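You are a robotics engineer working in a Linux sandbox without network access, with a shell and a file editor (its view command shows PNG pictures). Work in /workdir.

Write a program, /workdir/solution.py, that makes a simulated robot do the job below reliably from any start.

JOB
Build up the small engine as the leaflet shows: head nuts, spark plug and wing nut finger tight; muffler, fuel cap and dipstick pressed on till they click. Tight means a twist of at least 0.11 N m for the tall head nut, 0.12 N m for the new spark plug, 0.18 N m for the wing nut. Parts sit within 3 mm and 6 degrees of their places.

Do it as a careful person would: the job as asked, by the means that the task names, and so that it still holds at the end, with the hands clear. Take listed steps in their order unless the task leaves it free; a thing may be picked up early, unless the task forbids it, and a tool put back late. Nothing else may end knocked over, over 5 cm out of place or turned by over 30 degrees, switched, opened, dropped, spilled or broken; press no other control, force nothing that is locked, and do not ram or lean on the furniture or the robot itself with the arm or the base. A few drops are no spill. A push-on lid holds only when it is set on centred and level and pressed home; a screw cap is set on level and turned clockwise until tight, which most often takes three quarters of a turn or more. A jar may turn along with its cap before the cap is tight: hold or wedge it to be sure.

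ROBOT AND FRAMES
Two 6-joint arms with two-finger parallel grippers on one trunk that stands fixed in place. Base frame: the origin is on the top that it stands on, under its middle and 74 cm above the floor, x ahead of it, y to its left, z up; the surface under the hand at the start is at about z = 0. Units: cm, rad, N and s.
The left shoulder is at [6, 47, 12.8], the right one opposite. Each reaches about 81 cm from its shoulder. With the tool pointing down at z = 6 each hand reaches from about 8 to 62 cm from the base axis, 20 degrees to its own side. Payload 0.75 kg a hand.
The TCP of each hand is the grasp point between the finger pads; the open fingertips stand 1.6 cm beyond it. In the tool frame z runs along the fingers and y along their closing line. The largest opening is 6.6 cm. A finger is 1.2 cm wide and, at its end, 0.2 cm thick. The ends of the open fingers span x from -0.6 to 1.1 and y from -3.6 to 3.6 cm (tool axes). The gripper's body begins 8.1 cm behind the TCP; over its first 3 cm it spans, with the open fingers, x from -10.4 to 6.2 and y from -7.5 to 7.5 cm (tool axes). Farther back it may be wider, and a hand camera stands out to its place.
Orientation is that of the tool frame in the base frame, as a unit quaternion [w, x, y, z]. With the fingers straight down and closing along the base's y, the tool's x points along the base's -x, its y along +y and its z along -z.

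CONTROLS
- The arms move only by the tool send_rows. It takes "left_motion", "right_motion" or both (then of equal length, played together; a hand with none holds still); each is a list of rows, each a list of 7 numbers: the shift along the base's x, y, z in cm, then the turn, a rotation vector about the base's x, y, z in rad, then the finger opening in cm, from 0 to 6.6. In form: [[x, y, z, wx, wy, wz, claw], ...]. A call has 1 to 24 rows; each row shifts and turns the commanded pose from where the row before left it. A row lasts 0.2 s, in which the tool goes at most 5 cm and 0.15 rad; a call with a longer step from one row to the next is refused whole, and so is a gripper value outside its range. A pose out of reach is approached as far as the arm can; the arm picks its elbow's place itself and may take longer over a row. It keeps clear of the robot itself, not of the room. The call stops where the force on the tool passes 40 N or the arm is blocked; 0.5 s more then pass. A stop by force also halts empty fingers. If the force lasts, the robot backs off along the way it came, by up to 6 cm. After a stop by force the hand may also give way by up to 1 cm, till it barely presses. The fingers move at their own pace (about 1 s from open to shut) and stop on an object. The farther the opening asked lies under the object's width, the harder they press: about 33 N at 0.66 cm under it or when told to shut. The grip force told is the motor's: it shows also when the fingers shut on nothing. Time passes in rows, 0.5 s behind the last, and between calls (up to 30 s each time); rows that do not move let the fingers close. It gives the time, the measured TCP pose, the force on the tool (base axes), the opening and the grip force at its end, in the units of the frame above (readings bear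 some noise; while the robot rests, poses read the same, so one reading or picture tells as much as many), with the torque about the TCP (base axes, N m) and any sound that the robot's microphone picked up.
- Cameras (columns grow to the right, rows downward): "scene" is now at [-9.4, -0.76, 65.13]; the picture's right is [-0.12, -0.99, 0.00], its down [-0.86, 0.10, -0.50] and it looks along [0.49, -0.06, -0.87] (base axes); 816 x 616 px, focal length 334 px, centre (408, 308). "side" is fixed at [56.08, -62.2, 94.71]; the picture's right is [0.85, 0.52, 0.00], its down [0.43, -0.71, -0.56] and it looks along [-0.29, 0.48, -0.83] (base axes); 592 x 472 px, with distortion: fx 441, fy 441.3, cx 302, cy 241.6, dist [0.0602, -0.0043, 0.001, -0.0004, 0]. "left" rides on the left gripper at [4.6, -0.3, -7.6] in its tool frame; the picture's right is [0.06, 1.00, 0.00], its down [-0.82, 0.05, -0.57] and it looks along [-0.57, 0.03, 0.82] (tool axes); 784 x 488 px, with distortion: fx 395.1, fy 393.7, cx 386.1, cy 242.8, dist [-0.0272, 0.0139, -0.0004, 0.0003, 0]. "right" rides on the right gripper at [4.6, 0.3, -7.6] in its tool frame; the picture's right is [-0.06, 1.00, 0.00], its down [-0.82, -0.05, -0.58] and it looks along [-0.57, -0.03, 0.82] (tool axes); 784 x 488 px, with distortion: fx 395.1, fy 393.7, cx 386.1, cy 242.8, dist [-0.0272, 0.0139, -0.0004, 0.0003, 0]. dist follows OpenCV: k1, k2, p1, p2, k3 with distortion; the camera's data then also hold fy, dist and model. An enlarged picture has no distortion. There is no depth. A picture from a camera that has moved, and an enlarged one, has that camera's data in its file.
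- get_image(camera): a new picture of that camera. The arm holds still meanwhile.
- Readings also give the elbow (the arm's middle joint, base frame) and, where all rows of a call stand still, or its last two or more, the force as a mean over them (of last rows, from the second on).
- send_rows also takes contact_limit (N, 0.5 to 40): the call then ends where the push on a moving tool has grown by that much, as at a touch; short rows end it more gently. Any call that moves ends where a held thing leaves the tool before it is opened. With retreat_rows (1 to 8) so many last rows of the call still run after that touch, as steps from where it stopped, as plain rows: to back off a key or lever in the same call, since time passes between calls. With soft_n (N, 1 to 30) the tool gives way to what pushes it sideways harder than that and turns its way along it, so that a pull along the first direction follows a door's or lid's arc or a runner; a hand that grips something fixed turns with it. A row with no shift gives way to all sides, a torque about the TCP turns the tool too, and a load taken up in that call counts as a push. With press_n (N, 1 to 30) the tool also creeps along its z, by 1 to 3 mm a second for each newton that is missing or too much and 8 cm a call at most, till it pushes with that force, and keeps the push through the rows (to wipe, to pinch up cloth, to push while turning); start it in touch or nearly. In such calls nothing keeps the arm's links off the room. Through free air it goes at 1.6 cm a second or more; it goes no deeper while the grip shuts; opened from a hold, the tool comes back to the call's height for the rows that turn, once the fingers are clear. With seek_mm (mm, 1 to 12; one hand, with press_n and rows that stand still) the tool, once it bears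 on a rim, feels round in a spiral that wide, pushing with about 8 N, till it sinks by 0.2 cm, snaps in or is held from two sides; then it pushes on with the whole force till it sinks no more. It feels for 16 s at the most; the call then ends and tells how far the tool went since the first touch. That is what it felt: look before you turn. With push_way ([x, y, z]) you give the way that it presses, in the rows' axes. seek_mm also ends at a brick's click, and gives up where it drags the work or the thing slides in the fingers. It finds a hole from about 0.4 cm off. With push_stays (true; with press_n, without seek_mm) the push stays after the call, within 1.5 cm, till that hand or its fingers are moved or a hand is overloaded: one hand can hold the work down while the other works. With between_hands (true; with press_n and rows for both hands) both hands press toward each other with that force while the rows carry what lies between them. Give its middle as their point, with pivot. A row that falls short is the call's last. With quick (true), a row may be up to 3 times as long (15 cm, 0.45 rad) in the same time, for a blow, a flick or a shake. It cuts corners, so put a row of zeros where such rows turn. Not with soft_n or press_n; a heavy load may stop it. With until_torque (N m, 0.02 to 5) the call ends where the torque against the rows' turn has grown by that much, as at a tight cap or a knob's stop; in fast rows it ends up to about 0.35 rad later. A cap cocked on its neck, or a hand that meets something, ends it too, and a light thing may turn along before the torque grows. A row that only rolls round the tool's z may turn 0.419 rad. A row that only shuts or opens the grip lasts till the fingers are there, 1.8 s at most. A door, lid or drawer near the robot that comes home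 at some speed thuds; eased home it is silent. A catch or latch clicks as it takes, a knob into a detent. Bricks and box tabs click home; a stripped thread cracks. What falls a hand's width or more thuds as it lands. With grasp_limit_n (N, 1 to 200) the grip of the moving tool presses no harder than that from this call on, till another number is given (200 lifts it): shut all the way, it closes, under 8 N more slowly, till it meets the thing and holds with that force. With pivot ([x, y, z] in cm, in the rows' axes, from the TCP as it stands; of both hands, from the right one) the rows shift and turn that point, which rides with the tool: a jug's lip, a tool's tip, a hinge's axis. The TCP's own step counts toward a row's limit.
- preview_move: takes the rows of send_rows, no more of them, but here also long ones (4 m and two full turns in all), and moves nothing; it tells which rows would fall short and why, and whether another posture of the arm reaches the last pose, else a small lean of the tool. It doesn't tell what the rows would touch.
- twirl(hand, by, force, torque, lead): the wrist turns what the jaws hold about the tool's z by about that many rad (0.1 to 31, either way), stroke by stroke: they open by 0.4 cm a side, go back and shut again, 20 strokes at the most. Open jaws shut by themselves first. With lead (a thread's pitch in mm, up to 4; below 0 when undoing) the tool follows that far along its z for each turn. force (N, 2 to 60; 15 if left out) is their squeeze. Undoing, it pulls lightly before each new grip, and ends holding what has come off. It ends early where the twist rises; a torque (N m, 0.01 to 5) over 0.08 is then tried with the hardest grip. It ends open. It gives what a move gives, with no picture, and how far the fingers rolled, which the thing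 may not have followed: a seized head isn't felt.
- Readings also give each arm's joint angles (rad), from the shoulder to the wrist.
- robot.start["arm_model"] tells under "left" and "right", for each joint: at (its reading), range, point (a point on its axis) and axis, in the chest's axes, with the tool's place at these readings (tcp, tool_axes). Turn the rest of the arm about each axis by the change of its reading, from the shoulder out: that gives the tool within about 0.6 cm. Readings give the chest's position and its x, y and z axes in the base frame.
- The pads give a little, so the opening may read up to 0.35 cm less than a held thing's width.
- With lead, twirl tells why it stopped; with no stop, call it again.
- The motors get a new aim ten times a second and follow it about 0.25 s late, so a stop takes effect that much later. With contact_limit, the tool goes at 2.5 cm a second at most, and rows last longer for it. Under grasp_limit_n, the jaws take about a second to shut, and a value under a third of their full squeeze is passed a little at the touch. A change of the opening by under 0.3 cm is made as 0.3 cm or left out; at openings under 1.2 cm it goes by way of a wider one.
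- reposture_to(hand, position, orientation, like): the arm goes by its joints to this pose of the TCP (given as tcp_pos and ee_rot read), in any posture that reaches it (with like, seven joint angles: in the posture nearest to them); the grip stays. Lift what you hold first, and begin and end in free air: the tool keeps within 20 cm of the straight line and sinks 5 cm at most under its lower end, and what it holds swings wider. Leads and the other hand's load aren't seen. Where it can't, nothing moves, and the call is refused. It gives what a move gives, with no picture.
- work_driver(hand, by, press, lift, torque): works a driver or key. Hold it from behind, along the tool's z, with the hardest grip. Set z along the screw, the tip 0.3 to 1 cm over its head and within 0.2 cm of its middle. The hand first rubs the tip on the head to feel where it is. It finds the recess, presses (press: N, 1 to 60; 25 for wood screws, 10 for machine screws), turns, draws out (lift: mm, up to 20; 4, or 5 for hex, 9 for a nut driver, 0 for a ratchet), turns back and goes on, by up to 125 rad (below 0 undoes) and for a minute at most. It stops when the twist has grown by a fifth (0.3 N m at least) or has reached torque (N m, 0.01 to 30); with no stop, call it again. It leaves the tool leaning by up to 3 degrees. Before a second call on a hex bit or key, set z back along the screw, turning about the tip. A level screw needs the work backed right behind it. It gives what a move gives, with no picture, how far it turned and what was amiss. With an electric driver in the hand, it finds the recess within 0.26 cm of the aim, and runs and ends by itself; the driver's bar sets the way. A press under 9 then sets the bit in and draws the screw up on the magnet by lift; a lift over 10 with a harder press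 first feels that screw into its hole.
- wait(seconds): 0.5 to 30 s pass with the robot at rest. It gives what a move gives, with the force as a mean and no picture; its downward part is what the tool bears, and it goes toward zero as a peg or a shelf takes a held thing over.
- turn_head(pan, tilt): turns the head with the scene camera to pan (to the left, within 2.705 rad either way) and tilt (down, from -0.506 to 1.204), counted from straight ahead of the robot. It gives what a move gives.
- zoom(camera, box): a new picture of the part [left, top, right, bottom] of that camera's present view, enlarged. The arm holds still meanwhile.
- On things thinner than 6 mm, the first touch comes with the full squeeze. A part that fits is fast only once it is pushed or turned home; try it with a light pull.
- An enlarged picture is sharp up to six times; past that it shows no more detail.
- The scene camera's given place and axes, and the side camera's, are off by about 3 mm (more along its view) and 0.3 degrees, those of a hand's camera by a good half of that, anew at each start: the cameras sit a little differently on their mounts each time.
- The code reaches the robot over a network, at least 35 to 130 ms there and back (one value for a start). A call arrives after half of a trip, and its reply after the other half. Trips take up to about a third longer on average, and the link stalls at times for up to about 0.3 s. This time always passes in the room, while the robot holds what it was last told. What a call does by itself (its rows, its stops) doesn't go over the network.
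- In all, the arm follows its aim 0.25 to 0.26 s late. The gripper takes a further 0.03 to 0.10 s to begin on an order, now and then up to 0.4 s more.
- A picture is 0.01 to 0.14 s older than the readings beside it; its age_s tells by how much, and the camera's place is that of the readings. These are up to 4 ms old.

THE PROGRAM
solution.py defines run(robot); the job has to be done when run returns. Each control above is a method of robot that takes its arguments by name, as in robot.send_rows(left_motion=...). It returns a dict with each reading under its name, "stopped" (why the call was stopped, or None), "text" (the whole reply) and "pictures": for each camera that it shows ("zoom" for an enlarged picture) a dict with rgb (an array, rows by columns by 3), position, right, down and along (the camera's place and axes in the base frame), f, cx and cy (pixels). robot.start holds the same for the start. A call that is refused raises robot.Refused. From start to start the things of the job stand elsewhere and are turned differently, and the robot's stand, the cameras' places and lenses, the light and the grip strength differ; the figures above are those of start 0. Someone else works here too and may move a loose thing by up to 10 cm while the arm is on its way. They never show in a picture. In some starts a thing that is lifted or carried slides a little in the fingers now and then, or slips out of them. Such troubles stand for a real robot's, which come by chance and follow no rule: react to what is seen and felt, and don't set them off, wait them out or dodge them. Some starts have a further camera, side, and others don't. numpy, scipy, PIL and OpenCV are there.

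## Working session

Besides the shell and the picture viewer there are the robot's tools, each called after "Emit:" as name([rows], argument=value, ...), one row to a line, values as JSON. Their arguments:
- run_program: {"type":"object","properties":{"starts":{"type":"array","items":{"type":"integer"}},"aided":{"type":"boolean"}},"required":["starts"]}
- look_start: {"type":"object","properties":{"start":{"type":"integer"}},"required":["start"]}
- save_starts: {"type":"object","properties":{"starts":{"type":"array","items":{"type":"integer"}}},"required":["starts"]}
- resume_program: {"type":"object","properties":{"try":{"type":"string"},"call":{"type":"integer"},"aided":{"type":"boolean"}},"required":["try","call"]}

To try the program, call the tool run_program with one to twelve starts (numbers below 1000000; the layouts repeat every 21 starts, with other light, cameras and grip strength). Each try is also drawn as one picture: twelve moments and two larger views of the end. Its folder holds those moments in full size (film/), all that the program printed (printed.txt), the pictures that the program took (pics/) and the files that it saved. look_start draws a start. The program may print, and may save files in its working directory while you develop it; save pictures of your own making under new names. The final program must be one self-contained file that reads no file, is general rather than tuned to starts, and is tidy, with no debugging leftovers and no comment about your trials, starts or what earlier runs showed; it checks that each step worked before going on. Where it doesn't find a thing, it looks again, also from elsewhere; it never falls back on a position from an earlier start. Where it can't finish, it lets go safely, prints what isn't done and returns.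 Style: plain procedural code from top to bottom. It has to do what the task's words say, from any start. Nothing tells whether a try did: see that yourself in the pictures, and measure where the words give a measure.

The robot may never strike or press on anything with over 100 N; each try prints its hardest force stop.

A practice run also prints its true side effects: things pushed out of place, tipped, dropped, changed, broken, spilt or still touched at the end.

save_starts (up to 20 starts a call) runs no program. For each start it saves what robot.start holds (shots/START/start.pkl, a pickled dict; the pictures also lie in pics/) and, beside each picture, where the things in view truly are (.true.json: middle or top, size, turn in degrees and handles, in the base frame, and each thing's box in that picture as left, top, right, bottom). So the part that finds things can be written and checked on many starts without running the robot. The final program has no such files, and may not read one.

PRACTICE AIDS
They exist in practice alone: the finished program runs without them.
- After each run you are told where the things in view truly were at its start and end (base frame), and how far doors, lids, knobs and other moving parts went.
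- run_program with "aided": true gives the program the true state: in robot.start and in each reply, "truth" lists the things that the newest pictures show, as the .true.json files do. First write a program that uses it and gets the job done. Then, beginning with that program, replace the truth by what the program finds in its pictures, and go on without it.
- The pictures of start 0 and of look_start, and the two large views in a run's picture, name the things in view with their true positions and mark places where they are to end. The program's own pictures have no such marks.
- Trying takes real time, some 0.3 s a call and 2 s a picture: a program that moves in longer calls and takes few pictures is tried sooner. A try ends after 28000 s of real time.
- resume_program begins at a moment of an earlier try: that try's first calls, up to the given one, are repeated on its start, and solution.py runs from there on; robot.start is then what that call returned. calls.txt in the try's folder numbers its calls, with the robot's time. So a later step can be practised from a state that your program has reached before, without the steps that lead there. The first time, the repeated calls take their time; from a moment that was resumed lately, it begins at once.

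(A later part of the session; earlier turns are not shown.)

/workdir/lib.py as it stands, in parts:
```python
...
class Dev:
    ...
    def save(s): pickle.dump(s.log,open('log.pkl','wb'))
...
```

Emit:
run_program(starts=[210,211,212,213,214,215,216,217,218,219,220])

```text
start 210: the program ran to its end; ended at 2078 s after 1527 calls; force stops 0; side effects: none; picture: runs/053_start210/film.png
truly, at the start (base frame, cm): intake valve middle [32.3, -14.5, 0.7], turned -75.0 degrees; exhaust valve middle [46.8, -5.1, 0.7], turned 37.0 degrees; dowel sleeve middle [34.7, 41.2, 0.7], turned -97.0 degrees; dowel sleeve middle [57.3, 13.1, 0.7], turned 85.0 degrees; copper head gasket middle [49.7, 26.7, 1.3], turned -80.0 degrees; cylinder head middle [18.5, 20.4, 1.5], turned -111.0 degrees; air cleaner pan middle [50.0, 5.9, 0.7], turned -88.0 degrees; pleated element middle [10.1, -0.3, 1.8], turned -158.0 degrees; air cleaner lid middle [20.8, -31.0, 0.6], turned -23.0 degrees; tank strainer middle [20.0, -0.8, 1.6], turned 99.0 degrees; tall head nut middle [7.6, -25.2, 0.9], turned -25.0 degrees; tall head nut middle [21.6, -46.8, 0.9], turned 81.0 degrees; tall head nut middle [27.5, -21.5, 0.9], turned -105.0 degrees; tall head nut middle [16.9, -19.5, 0.9], turned -143.0 degrees; new spark plug middle [44.0, -32.7, 6.4], turned -96.0 degrees; wing nut middle [36.3, -42.3, 0.8], turned -38.0 degrees
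truly, at the end (base frame, cm): intake valve middle [30.4, -0.1, 12.5], turned -162.0 degrees; exhaust valve middle [33.6, -0.1, 12.5], turned 93.0 degrees; dowel sleeve middle [35.6, -1.5, 16.0], turned 33.0 degrees; copper head gasket middle [32.1, 2.5, 16.1], turned -90.0 degrees; cylinder head middle [32.0, 2.5, 17.6], turned -90.0 degrees; air cleaner pan middle [28.9, -8.0, 15.7], turned -88.0 degrees; pleated element middle [29.0, -8.0, 17.1], turned -114.0 degrees; air cleaner lid middle [28.9, -8.0, 18.6], turned -53.0 degrees; tank strainer middle [33.3, 13.7, 14.3], turned -168.0 degrees; tall head nut middle [29.0, 6.5, 19.6], turned -88.0 degrees; tall head nut middle [28.4, -1.5, 19.6], turned -135.0 degrees; tall head nut middle [35.6, -1.5, 19.6], turned -51.0 degrees; tall head nut middle [35.0, 6.5, 19.6], turned -114.0 degrees; new spark plug middle [32.0, 1.3, 21.6], turned 157.0 degrees; wing nut middle [29.0, -8.0, 20.2], turned 137.0 degrees; muffler middle [38.6, -6.3, 16.6], turned 126.0 degrees
trouble: the dowel sleeve is not where it was
trouble: the fingers do not get down to the head
trouble: the head is not in the hand
the engine is built

start 211: the program ran to its end; ended at 1987 s after 1451 calls; force stops 0; side effects: none; picture: runs/053_start211/film.png
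truly, at the start (base frame, cm): intake valve middle [19.2, -38.2, 0.7], turned -129.0 degrees; exhaust valve middle [28.4, -54.8, 0.7], turned 166.0 degrees; dowel sleeve middle [9.7, 29.3, 0.7], turned -74.0 degrees; dowel sleeve middle [42.9, 16.7, 0.7], turned -139.0 degrees; copper head gasket middle [43.7, 28.9, 1.3], turned -90.0 degrees; cylinder head middle [31.1, 23.4, 1.5], turned -99.0 degrees; air cleaner pan middle [23.5, -20.5, 0.7], turned 24.0 degrees; pleated element middle [16.7, -6.8, 1.8], turned 128.0 degrees; air cleaner lid middle [35.3, -34.8, 0.6], turned 149.0 degrees; tank strainer middle [49.3, 16.9, 1.6], turned 59.0 degrees; tall head nut middle [47.9, -6.5, 0.9], turned 156.0 degrees; tall head nut middle [26.8, -30.6, 0.9], turned -171.0 degrees; tall head nut middle [15.7, -25.9, 0.9], turned 135.0 degrees; new spark plug middle [46.0, -33.7, 6.4], turned -87.0 degrees; wing nut middle [36.4, -27.0, 0.8], turned 129.0 degrees; muffler middle [54.9, 25.7, 2.1], turned -158.0 degrees
truly, at the end (base frame, cm): intake valve middle [30.4, -5.1, 12.5], turned -47.0 degrees; exhaust valve middle [33.6, -5.1, 12.5], turned 91.0 degrees; dowel sleeve middle [29.0, 1.5, 16.0], turned -75.0 degrees; dowel sleeve middle [35.6, -6.5, 16.0], turned -62.0 degrees; copper head gasket middle [32.0, -2.6, 16.1], turned -90.0 degrees; cylinder head middle [32.0, -2.6, 17.6], turned -90.0 degrees; air cleaner pan middle [29.0, -13.0, 15.7], turned 70.0 degrees; pleated element middle [29.1, -12.9, 17.1], turned 142.0 degrees; air cleaner lid middle [29.0, -13.0, 18.6], turned 149.0 degrees; tank strainer middle [33.3, 8.6, 14.3], turned 30.0 degrees; tall head nut middle [35.0, 1.5, 19.6], turned -85.0 degrees; tall head nut middle [28.4, -6.5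, 19.6], turned -45.0 degrees; tall head nut middle [35.6, -6.5, 19.6], turned -82.0 degrees; tall head nut middle [29.0, 1.5, 19.6], turned -92.0 degrees; new spark plug middle [32.0, -3.8, 21.6], turned 36.0 degrees; wing nut middle [29.0, -13.0, 20.2], turned -108.0 degrees
trouble: the dowel sleeve is not where it was
the engine is built

start 212: the program ran to its end; ended at 1945 s after 1314 calls; force stops 0; side effects: none; picture: runs/053_start212/film.png
truly, at the start (base frame, cm): intake valve middle [13.8, -14.3, 0.7], turned -143.0 degrees; exhaust valve middle [5.5, -32.0, 0.7], turned 61.0 degrees; dowel sleeve middle [22.7, 49.7, 0.7], turned 29.0 degrees; copper head gasket middle [42.1, 23.5, 1.3], turned -91.0 degrees; cylinder head middle [52.9, 3.7, 1.5], turned 77.0 degrees; air cleaner pan middle [13.3, 6.9, 0.7], turned 58.0 degrees; pleated element middle [30.5, -30.1, 1.8], turned 77.0 degrees; air cleaner lid middle [31.9, -48.7, 0.6], turned 132.0 degrees; tank strainer middle [23.4, 21.3, 1.6], turned -158.0 degrees; tall head nut middle [31.8, -17.8, 0.9], turned -49.0 degrees; tall head nut middle [43.0, -43.2, 0.9], turned -35.0 degrees; tall head nut middle [24.3, -31.8, 0.9], turned 65.0 degrees; tall head nut middle [23.7, -15.0, 0.9], turned -91.0 degrees; new spark plug middle [45.3, -21.7, 6.4], turned -89.0 degrees; wing nut middle [39.9, -36.8, 0.8], turned 174.0 degrees; muffler middle [46.3, 40.7, 2.1], turned -106.0 degrees
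truly, at the end (base frame, cm): intake valve middle [30.4, -0.1, 12.5], turned -38.0 degrees; exhaust valve middle [33.6, -0.1, 12.5], turned 35.0 degrees; copper head gasket middle [31.9, 2.6, 16.1], turned -90.0 degrees; cylinder head middle [31.9, 2.6, 17.6], turned -90.0 degrees; air cleaner pan middle [29.0, -8.0, 15.7], turned 13.0 degrees; pleated element middle [29.0, -8.0, 17.1], turned 107.0 degrees; air cleaner lid middle [29.0, -8.1, 18.6], turned -153.0 degrees; tank strainer middle [33.2, 13.6, 14.3], turned -42.0 degrees; tall head nut middle [29.0, 6.5, 19.6], turned 158.0 degrees; tall head nut middle [35.6, -1.5, 19.6], turned -59.0 degrees; tall head nut middle [28.4, -1.5, 19.6], turned 167.0 degrees; tall head nut middle [35.0, 6.5, 19.6], turned -91.0 degrees; new spark plug middle [31.9, 1.4, 21.6], turned 128.0 degrees; wing nut middle [29.0, -8.0, 20.2], turned -126.0 degrees; muffler middle [38.6, -6.3, 16.6], turned 102.0 degrees; fuel cap middle [33.2, 13.7, 15.5], turned 96.0 degrees
trouble: the head nut is not where it was
the engine is built

start 213: the program ran to its end; ended at 1944 s after 1295 calls; force stops 0; side effects: none; picture: runs/053_start213/film.png
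truly, at the start (base frame, cm): intake valve middle [52.4, 6.8, 0.7], turned -120.0 degrees; exhaust valve middle [33.1, -19.0, 0.7], turned 127.0 degrees; dowel sleeve middle [31.3, 18.8, 0.7], turned 170.0 degrees; dowel sleeve middle [51.7, 22.7, 0.7], turned 131.0 degrees; copper head gasket middle [41.5, 28.5, 1.3], turned -90.0 degrees; cylinder head middle [6.6, 23.9, 1.5], turned 149.0 degrees; air cleaner pan middle [29.2, -35.7, 0.7], turned 39.0 degrees; pleated element middle [52.8, -1.5, 1.8], turned -18.0 degrees; air cleaner lid middle [19.0, -16.2, 0.6], turned 50.0 degrees; tank strainer middle [29.6, 28.8, 1.6], turned -78.0 degrees; tall head nut middle [9.9, -3.3, 0.9], turned 56.0 degrees; tall head nut middle [42.6, -5.3, 0.9], turned 39.0 degrees; tall head nut middle [11.1, 2.9, 0.9], turned -56.0 degrees; tall head nut middle [16.3, -39.1, 0.9], turned -174.0 degrees; new spark plug middle [46.4, -30.9, 6.4], turned -86.0 degrees; wing nut middle [18.3, -32.9, 0.8], turned 20.0 degrees
truly, at the end (base frame, cm): intake valve middle [30.4, -0.1, 12.5], turned -44.0 degrees; exhaust valve middle [33.6, -0.1, 12.5], turned -171.0 degrees; dowel sleeve middle [29.0, 6.5, 16.0], turned 104.0 degrees; copper head gasket middle [32.0, 2.5, 16.1], turned -90.0 degrees; cylinder head middle [31.9, 2.5, 17.6], turned -90.0 degrees; air cleaner pan middle [29.0, -8.0, 15.7], turned 84.0 degrees; pleated element middle [29.0, -8.0, 17.1], turned 12.0 degrees; air cleaner lid middle [29.0, -8.1, 18.6], turned 95.0 degrees; tank strainer middle [33.2, 13.6, 14.3], turned -85.0 degrees; tall head nut middle [29.0, 6.5, 19.6], turned -156.0 degrees; tall head nut middle [35.0, 6.5, 19.6], turned -13.0 degrees; tall head nut middle [35.6, -1.5, 19.6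], turned -57.0 degrees; tall head nut middle [28.4, -1.5, 19.6], turned -177.0 degrees; new spark plug middle [31.9, 1.3, 21.6], turned 60.0 degrees; wing nut middle [29.0, -8.0, 20.2], turned -111.0 degrees; muffler middle [38.6, -6.3, 16.6], turned -91.0 degrees
the engine is built

start 214: the program ran to its end; ended at 1846 s after 1285 calls; force stops 0; side effects: none; picture: runs/053_start214/film.png
truly, at the start (base frame, cm): intake valve middle [20.2, 2.6, 0.7], turned -116.0 degrees; exhaust valve middle [30.1, -23.7, 0.7], turned -9.0 degrees; dowel sleeve middle [52.4, 10.3, 0.7], turned 146.0 degrees; dowel sleeve middle [49.1, 18.8, 0.7], turned -106.0 degrees; copper head gasket middle [36.3, 32.3, 1.3], turned -71.0 degrees; cylinder head middle [44.8, 51.6, 1.5], turned -86.0 degrees; air cleaner pan middle [35.1, -40.4, 0.7], turned -125.0 degrees; pleated element middle [20.8, -26.3, 1.8], turned 33.0 degrees; air cleaner lid middle [19.5, -16.0, 0.6], turned 137.0 degrees; tank strainer middle [14.9, 34.8, 1.6], turned 54.0 degrees; tall head nut middle [46.6, 6.6, 0.9], turned 46.0 degrees; tall head nut middle [10.8, -17.1, 0.9], turned 73.0 degrees; tall head nut middle [13.7, -4.7, 0.9], turned -88.0 degrees; tall head nut middle [47.3, -2.0, 0.9], turned -111.0 degrees; new spark plug middle [46.2, -24.1, 6.4], turned -80.0 degrees; wing nut middle [28.2, -16.0, 0.8], turned -71.0 degrees
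truly, at the end (base frame, cm): intake valve middle [30.4, 4.9, 12.5], turned -73.0 degrees; exhaust valve middle [33.6, 4.9, 12.5], turned 87.0 degrees; copper head gasket middle [31.9, 7.5, 16.1], turned -90.0 degrees; cylinder head middle [32.0, 7.4, 17.6], turned -90.0 degrees; air cleaner pan middle [29.0, -2.9, 15.7], turned -65.0 degrees; pleated element middle [28.9, -2.9, 17.1], turned 32.0 degrees; air cleaner lid middle [29.1, -2.9, 18.6], turned 167.0 degrees; tank strainer middle [33.3, 18.6, 14.3], turned 53.0 degrees; tall head nut middle [35.0, 11.5, 19.6], turned 30.0 degrees; tall head nut middle [29.0, 11.5, 19.6], turned -154.0 degrees; tall head nut middle [35.6, 3.5, 19.6], turned -71.0 degrees; tall head nut middle [28.4, 3.5, 19.6], turned 136.0 degrees; new spark plug middle [32.0, 6.2, 21.6], turned 44.0 degrees; wing nut middle [29.0, -3.0, 20.2], turned 141.0 degrees; muffler middle [38.6, -1.3, 16.6], turned 104.0 degrees; fuel cap middle [33.2, 18.7, 15.5], turned -68.0 degrees
the engine is built

start 215: the program ran to its end; ended at 1791 s after 1276 calls; force stops 0; side effects: none; picture: runs/053_start215/film.png
truly, at the start (base frame, cm): intake valve middle [38.3, -22.6, 0.7], turned 71.0 degrees; exhaust valve middle [28.6, -25.1, 0.7], turned -12.0 degrees; dowel sleeve middle [21.2, 8.0, 0.7], turned -59.0 degrees; dowel sleeve middle [20.4, 3.5, 0.7], turned 114.0 degrees; copper head gasket middle [40.5, 24.9, 1.3], turned -108.0 degrees; cylinder head middle [20.4, 33.0, 1.5], turned 34.0 degrees; air cleaner pan middle [49.2, -0.9, 0.7], turned 19.0 degrees; pleated element middle [18.6, -24.3, 1.8], turned 2.0 degrees; air cleaner lid middle [23.7, -55.1, 0.6], turned -141.0 degrees; tank strainer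 middle [63.0, 9.2, 1.6], turned -166.0 degrees; tall head nut middle [12.8, -10.4, 0.9], turned 30.0 degrees; tall head nut middle [18.1, -10.7, 0.9], turned -163.0 degrees; tall head nut middle [42.3, -54.6, 0.9], turned -87.0 degrees; tall head nut middle [17.2, -36.5, 0.9], turned 89.0 degrees; new spark plug middle [38.3, -38.3, 6.4], turned -120.0 degrees; wing nut middle [34.4, -52.8, 0.8], turned -40.0 degrees
truly, at the end (base frame, cm): exhaust valve middle [33.6, -10.1, 12.5], turned 90.0 degrees; dowel sleeve middle [29.0, -3.5, 16.0], turned -14.0 degrees; dowel sleeve middle [35.6, -11.5, 16.0], turned 85.0 degrees; copper head gasket middle [32.0, -7.5, 16.1], turned -90.0 degrees; cylinder head middle [32.0, -7.5, 17.7], turned -90.0 degrees; air cleaner pan middle [29.0, -18.0, 15.7], turned 5.0 degrees; pleated element middle [28.9, -18.1, 17.1], turned -43.0 degrees; air cleaner lid middle [29.0, -18.0, 18.6], turned -51.0 degrees; tank strainer middle [33.2, 3.8, 14.3], turned 162.0 degrees; tall head nut middle [35.0, -3.5, 19.6], turned 48.0 degrees; tall head nut middle [28.4, -11.5, 19.6], turned 141.0 degrees; tall head nut middle [29.0, -3.5, 19.6], turned -94.0 degrees; tall head nut middle [35.6, -11.5, 19.6], turned -39.0 degrees; new spark plug middle [32.0, -8.7, 21.6], turned -116.0 degrees; wing nut middle [29.0, -18.0, 20.2], turned 157.0 degrees; muffler middle [38.6, -16.3, 16.6], turned -56.0 degrees
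the engine is built

start 216: the program ran to its end; ended at 1756 s after 1282 calls; force stops 0; side effects: none; picture: runs/053_start216/film.png
truly, at the start (base frame, cm): intake valve middle [34.3, -23.5, 0.7], turned -171.0 degrees; exhaust valve middle [42.2, -7.1, 0.7], turned -113.0 degrees; dowel sleeve middle [12.1, 4.5, 0.7], turned 107.0 degrees; dowel sleeve middle [15.3, 22.7, 0.7], turned -72.0 degrees; copper head gasket middle [40.6, 30.6, 1.3], turned -71.0 degrees; cylinder head middle [23.9, 27.5, 1.5], turned -75.0 degrees; air cleaner pan middle [51.2, 0.2, 0.7], turned 20.0 degrees; pleated element middle [15.9, -15.8, 1.8], turned 127.0 degrees; air cleaner lid middle [24.4, -38.9, 0.6], turned 0.0 degrees; tank strainer middle [9.2, 30.8, 1.6], turned 27.0 degrees; tall head nut middle [45.8, 8.5, 0.9], turned -170.0 degrees; tall head nut middle [11.3, 14.0, 0.9], turned 95.0 degrees; tall head nut middle [30.1, -17.6, 0.9], turned -116.0 degrees; tall head nut middle [41.1, -0.5, 0.9], turned -160.0 degrees; new spark plug middle [40.9, -29.5, 6.4], turned -88.0 degrees; wing nut middle [24.9, -18.4, 0.8], turned -117.0 degrees
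truly, at the end (base frame, cm): intake valve middle [25.4, -0.1, 12.5], turned -121.0 degrees; exhaust valve middle [28.6, -0.1, 12.5], turned 158.0 degrees; dowel sleeve middle [30.6, -1.5, 16.0], turned 128.0 degrees; dowel sleeve middle [24.0, 6.5, 16.0], turned -45.0 degrees; copper head gasket middle [27.0, 2.5, 16.1], turned -90.0 degrees; cylinder head middle [27.0, 2.4, 17.6], turned -90.0 degrees; air cleaner pan middle [24.0, -8.0, 15.7], turned 64.0 degrees; pleated element middle [23.9, -7.9, 17.1], turned 96.0 degrees; air cleaner lid middle [24.1, -8.0, 18.6], turned -14.0 degrees; tank strainer middle [28.3, 13.6, 14.3], turned 27.0 degrees; tall head nut middle [24.0, 6.5, 19.6], turned 143.0 degrees; tall head nut middle [30.0, 6.5, 19.6], turned 18.0 degrees; tall head nut middle [30.6, -1.5, 19.6], turned -53.0 degrees; tall head nut middle [23.4, -1.5, 19.6], turned -177.0 degrees; new spark plug middle [27.0, 1.2, 21.6], turned -11.0 degrees; wing nut middle [24.0, -8.0, 20.2], turned -104.0 degrees
the engine is built

start 217: the program ran to its end; ended at 1844 s after 1318 calls; force stops 0; side effects: none; picture: runs/053_start217/film.png
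truly, at the start (base frame, cm): intake valve middle [23.4, -17.6, 0.7], turned 171.0 degrees; exhaust valve middle [16.2, -31.2, 0.7], turned 114.0 degrees; dowel sleeve middle [22.2, 38.4, 0.7], turned -106.0 degrees; dowel sleeve middle [45.7, 21.0, 0.7], turned 84.0 degrees; copper head gasket middle [51.3, 30.1, 1.3], turned -79.0 degrees; cylinder head middle [29.8, 26.5, 1.5], turned 40.0 degrees; air cleaner pan middle [53.4, 7.6, 0.7], turned -50.0 degrees; pleated element middle [51.8, -1.6, 1.8], turned -86.0 degrees; air cleaner lid middle [10.3, -18.6, 0.6], turned -50.0 degrees; tank strainer middle [43.3, 40.8, 1.6], turned 179.0 degrees; tall head nut middle [25.5, -33.8, 0.9], turned -103.0 degrees; tall head nut middle [45.2, -2.2, 0.9], turned -62.0 degrees; tall head nut middle [44.9, -43.0, 0.9], turned 172.0 degrees; tall head nut middle [38.7, -44.5, 0.9], turned -69.0 degrees; new spark plug middle [35.4, -26.2, 6.4], turned -74.0 degrees; wing nut middle [29.9, -44.7, 0.8], turned 1.0 degrees
truly, at the end (base frame, cm): exhaust valve middle [33.6, -0.1, 12.5], turned 117.0 degrees; dowel sleeve middle [29.0, 6.5, 16.0], turned -135.0 degrees; dowel sleeve middle [35.6, -1.5, 16.0], turned 135.0 degrees; copper head gasket middle [31.9, 2.5, 16.1], turned -90.0 degrees; cylinder head middle [32.0, 2.4, 17.6], turned -90.0 degrees; air cleaner pan middle [28.9, -7.9, 15.7], turned -51.0 degrees; pleated element middle [29.0, -8.0, 17.1], turned -57.0 degrees; air cleaner lid middle [28.9, -8.0, 18.6], turned -50.0 degrees; tank strainer middle [33.2, 13.8, 14.3], turned 150.0 degrees; tall head nut middle [35.6, -1.5, 19.6], turned -52.0 degrees; tall head nut middle [28.4, -1.5, 19.6], turned 106.0 degrees; tall head nut middle [35.0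, 6.5, 19.6], turned -91.0 degrees; tall head nut middle [29.0, 6.5, 19.6], turned -106.0 degrees; new spark plug middle [32.0, 1.2, 21.6], turned 139.0 degrees; wing nut middle [29.0, -8.0, 20.2], turned -179.0 degrees; muffler middle [38.6, -6.3, 16.6], turned 104.0 degrees
the engine is built

start 218: the program ran to its end; ended at 2090 s after 1398 calls; force stops 0; side effects: none; picture: runs/053_start218/film.png
truly, at the start (base frame, cm): intake valve middle [13.3, -19.7, 0.7], turned -132.0 degrees; exhaust valve middle [48.7, -5.1, 0.7], turned -95.0 degrees; dowel sleeve middle [25.2, 19.5, 0.7], turned -171.0 degrees; dowel sleeve middle [30.5, 9.6, 0.7], turned 62.0 degrees; copper head gasket middle [43.0, 21.4, 1.3], turned -88.0 degrees; cylinder head middle [29.2, 31.3, 1.5], turned 23.0 degrees; air cleaner pan middle [11.8, -5.1, 0.7], turned 26.0 degrees; pleated element middle [19.4, -56.7, 1.8], turned -34.0 degrees; air cleaner lid middle [31.8, -31.0, 0.6], turned -178.0 degrees; tank strainer middle [59.5, 28.9, 1.6], turned 151.0 degrees; tall head nut middle [45.2, 3.0, 0.9], turned 4.0 degrees; tall head nut middle [37.8, -26.1, 0.9], turned 75.0 degrees; tall head nut middle [38.6, -37.4, 0.9], turned -157.0 degrees; tall head nut middle [11.8, -33.2, 0.9], turned 72.0 degrees; new spark plug middle [45.5, -42.1, 6.4], turned -97.0 degrees; wing nut middle [35.7, -20.4, 0.7], turned 98.0 degrees
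truly, at the end (base frame, cm): intake valve middle [30.4, -10.1, 12.5], turned -93.0 degrees; dowel sleeve middle [29.0, -3.5, 16.0], turned 106.0 degrees; dowel sleeve middle [35.6, -11.5, 16.0], turned 180.0 degrees; copper head gasket middle [32.0, -7.5, 16.1], turned -90.0 degrees; cylinder head middle [32.0, -7.6, 17.6], turned -90.0 degrees; air cleaner pan middle [29.0, -18.1, 15.7], turned -34.0 degrees; pleated element middle [28.9, -18.0, 17.1], turned 26.0 degrees; air cleaner lid middle [28.9, -18.0, 18.6], turned -118.0 degrees; tank strainer middle [33.1, 3.7, 14.3], turned 105.0 degrees; tall head nut middle [35.0, -3.5, 19.6], turned 24.0 degrees; tall head nut middle [28.4, -11.5, 19.6], turned 180.0 degrees; tall head nut middle [35.6, -11.5, 19.6], turned -51.0 degrees; tall head nut middle [29.0, -3.5, 19.6], turned 136.0 degrees; new spark plug middle [32.0, -8.8, 21.6], turned -101.0 degrees; wing nut middle [29.0, -18.0, 20.2], turned -36.0 degrees; muffler middle [38.6, -16.3, 16.6], turned -13.0 degrees
trouble: the dowel sleeve sits askew in the fingers
trouble: the wing nut is not in the hand
the engine is built

start 219: the program ran to its end; ended at 1861 s after 1354 calls; force stops 0; side effects: none; picture: runs/053_start219/film.png
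truly, at the start (base frame, cm): intake valve middle [20.5, 2.5, 0.7], turned 168.0 degrees; exhaust valve middle [43.6, -38.4, 0.7], turned -153.0 degrees; dowel sleeve middle [26.1, 43.2, 0.7], turned 97.0 degrees; dowel sleeve middle [29.9, 51.4, 0.7], turned 131.0 degrees; copper head gasket middle [53.1, 19.4, 1.3], turned -66.0 degrees; cylinder head middle [11.5, 15.9, 1.5], turned -108.0 degrees; air cleaner pan middle [30.1, -15.4, 0.7], turned -118.0 degrees; pleated element middle [6.5, -17.7, 1.8], turned -23.0 degrees; air cleaner lid middle [31.8, -32.3, 0.6], turned 116.0 degrees; tank strainer middle [31.0, 24.3, 1.6], turned -111.0 degrees; tall head nut middle [22.2, -0.3, 0.9], turned -103.0 degrees; tall head nut middle [34.2, -22.9, 0.9], turned 84.0 degrees; tall head nut middle [8.6, -10.2, 0.9], turned -71.0 degrees; tall head nut middle [13.6, -28.4, 0.9], turned 3.0 degrees; new spark plug middle [44.0, -23.3, 6.4], turned -80.0 degrees; wing nut middle [21.4, -31.5, 0.8], turned -148.0 degrees
truly, at the end (base frame, cm): intake valve middle [30.4, -0.1, 12.5], turned 22.0 degrees; exhaust valve middle [33.6, -0.1, 12.5], turned 88.0 degrees; dowel sleeve middle [35.6, -1.5, 16.0], turned -37.0 degrees; dowel sleeve middle [29.0, 6.5, 16.0], turned 49.0 degrees; copper head gasket middle [32.0, 2.5, 16.1], turned -90.0 degrees; cylinder head middle [32.1, 2.4, 17.6], turned -90.0 degrees; air cleaner pan middle [28.9, -8.0, 15.7], turned 17.0 degrees; pleated element middle [29.0, -8.0, 17.1], turned -53.0 degrees; air cleaner lid middle [29.1, -8.0, 18.6], turned 131.0 degrees; tank strainer middle [33.2, 13.6, 14.3], turned 123.0 degrees; tall head nut middle [28.4, -1.5, 19.6], turned -120.0 degrees; tall head nut middle [35.6, -1.5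, 19.6], turned -45.0 degrees; tall head nut middle [35.0, 6.5, 19.6], turned 38.0 degrees; tall head nut middle [29.0, 6.5, 19.6], turned -82.0 degrees; new spark plug middle [32.1, 1.2, 21.6], turned 142.0 degrees; wing nut middle [29.0, -8.0, 20.2], turned 168.0 degrees
the engine is built

start 220: the program ran to its end; ended at 1842 s after 1315 calls; force stops 0; side effects: none; picture: runs/053_start220/film.png
truly, at the start (base frame, cm): intake valve middle [19.4, -37.7, 0.7], turned -166.0 degrees; exhaust valve middle [45.0, -52.9, 0.7], turned -43.0 degrees; dowel sleeve middle [45.2, 19.1, 0.7], turned -98.0 degrees; dowel sleeve middle [17.2, 8.1, 0.7], turned 148.0 degrees; copper head gasket middle [53.2, 17.8, 1.3], turned -94.0 degrees; cylinder head middle [11.3, 28.4, 1.5], turned -78.0 degrees; air cleaner pan middle [21.3, -24.8, 0.7], turned 11.0 degrees; pleated element middle [15.1, -1.9, 1.8], turned 98.0 degrees; air cleaner lid middle [24.7, -54.4, 0.6], turned -37.0 degrees; tank strainer middle [10.9, 10.0, 1.6], turned 144.0 degrees; tall head nut middle [9.4, -16.5, 0.9], turned -29.0 degrees; tall head nut middle [10.9, -22.7, 0.9], turned 33.0 degrees; tall head nut middle [29.2, -29.4, 0.9], turned 159.0 degrees; tall head nut middle [30.8, -24.6, 0.9], turned 27.0 degrees; new spark plug middle [43.5, -36.4, 6.4], turned -77.0 degrees; wing nut middle [28.8, -43.7, 0.8], turned -83.0 degrees
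truly, at the end (base frame, cm): intake valve middle [30.4, -10.1, 12.5], turned -85.0 degrees; exhaust valve middle [33.6, -10.1, 12.5], turned 128.0 degrees; dowel sleeve middle [29.0, -3.5, 16.0], turned 86.0 degrees; copper head gasket middle [31.9, -7.5, 16.1], turned -90.0 degrees; cylinder head middle [32.0, -7.5, 17.6], turned -90.0 degrees; air cleaner pan middle [29.0, -17.9, 15.7], turned -3.0 degrees; pleated element middle [29.0, -17.9, 17.1], turned 9.0 degrees; air cleaner lid middle [28.9, -18.1, 18.6], turned 82.0 degrees; tank strainer middle [33.2, 3.7, 14.3], turned 173.0 degrees; tall head nut middle [29.0, -3.5, 19.6], turned -36.0 degrees; tall head nut middle [35.6, -11.5, 19.6], turned -32.0 degrees; tall head nut middle [35.0, -3.5, 19.6], turned -103.0 degrees; tall head nut middle [28.4, -11.5, 19.6], turned 133.0 degrees; new spark plug middle [32.0, -8.7, 21.6], turned 30.0 degrees; wing nut middle [29.0, -18.0, 20.2], turned -120.0 degrees; muffler middle [38.6, -16.3, 16.6], turned -60.0 degrees
trouble: the arm was held up
the engine is built
```

```bash
cd /workdir && cmp solution.py solution_053.py && ls runs/053_start210 runs/053_start210/film && for n in 210 211 212 213 214 215 216 217 218 219 220; do echo -n "$n snaps: "; grep -c -i "snap" runs/053_start$n/calls.txt; done; tail -3 runs/053_start210/calls.txt | cut -c1-300
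```

```text
runs/053_start210:
calls.txt
film
film.png
pics
printed.txt
solution.py

runs/053_start210/film:
00_0s.png
01_51s.png
02_114s.png
03_188s.png
04_305s.png
05_469s.png
06_709s.png
07_876s.png
08_1086s.png
09_1338s.png
10_1740s.png
11_2078s.png
210 snaps: 0
211 snaps: 0
212 snaps: 0
213 snaps: 0
214 snaps: 0
215 snaps: 0
216 snaps: 0
217 snaps: 0
218 snaps: 0
219 snaps: 0
220 snaps: 0
1525 2069.9 s zoom
1526 2073.8 s send_rows
1527 2078.0 s send_rows
```

View /workdir/runs/053_start210/film.png

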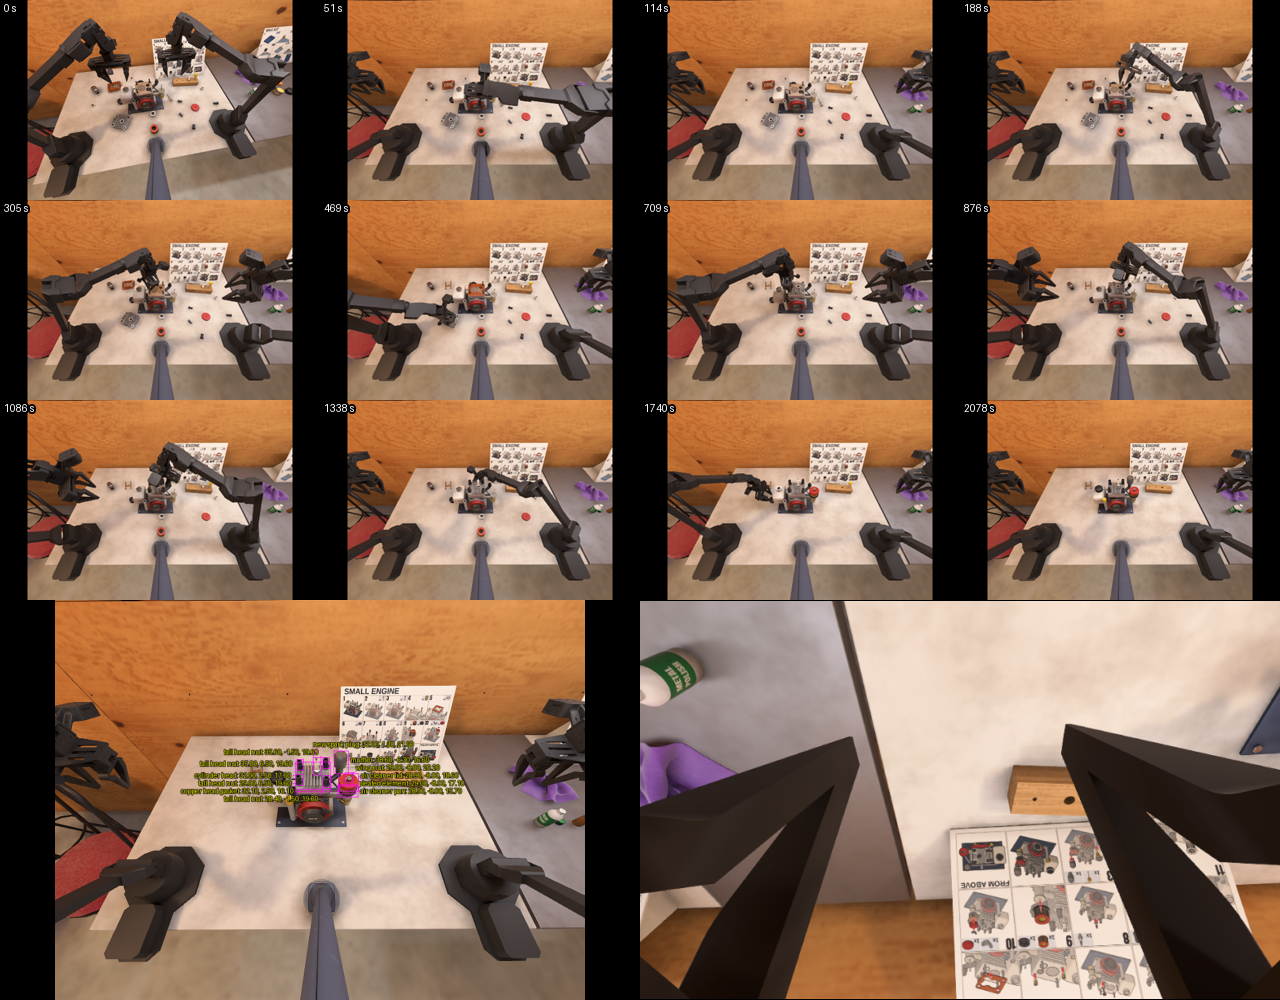

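```bash
cd /workdir && rm -f v/a.png && python3 - <<'E'
from PIL import Image, ImageDraw
import glob
ims=[]
for n in range(210,221):
    f=sorted(glob.glob(f'runs/053_start{n}/film/*.png'))[-1]
    im=Image.open(f).convert('RGB')
    w,h=im.size
    c=im.crop((int(w*0.2),int(h*0.27),int(w*0.8),int(h*0.8))).resize((540,360),Image.LANCZOS)
    ImageDraw.Draw(c).text((4,4),str(n),fill=(255,255,0))
    ims.append(c)
print(im.size)
S=Image.new('RGB',(540*3,360*4))
for i,c in enumerate(ims): S.paste(c,(540*(i%3),360*(i//3)))
S.save('v/a.png')
E
ls runs/053_start210/pics | tail -6; ls runs/053_start210/pics | wc -l
```

```text
(640, 400)
988_zoom.json
988_zoom.png
992_right.json
992_right.png
997_right.json
997_right.png
838
```

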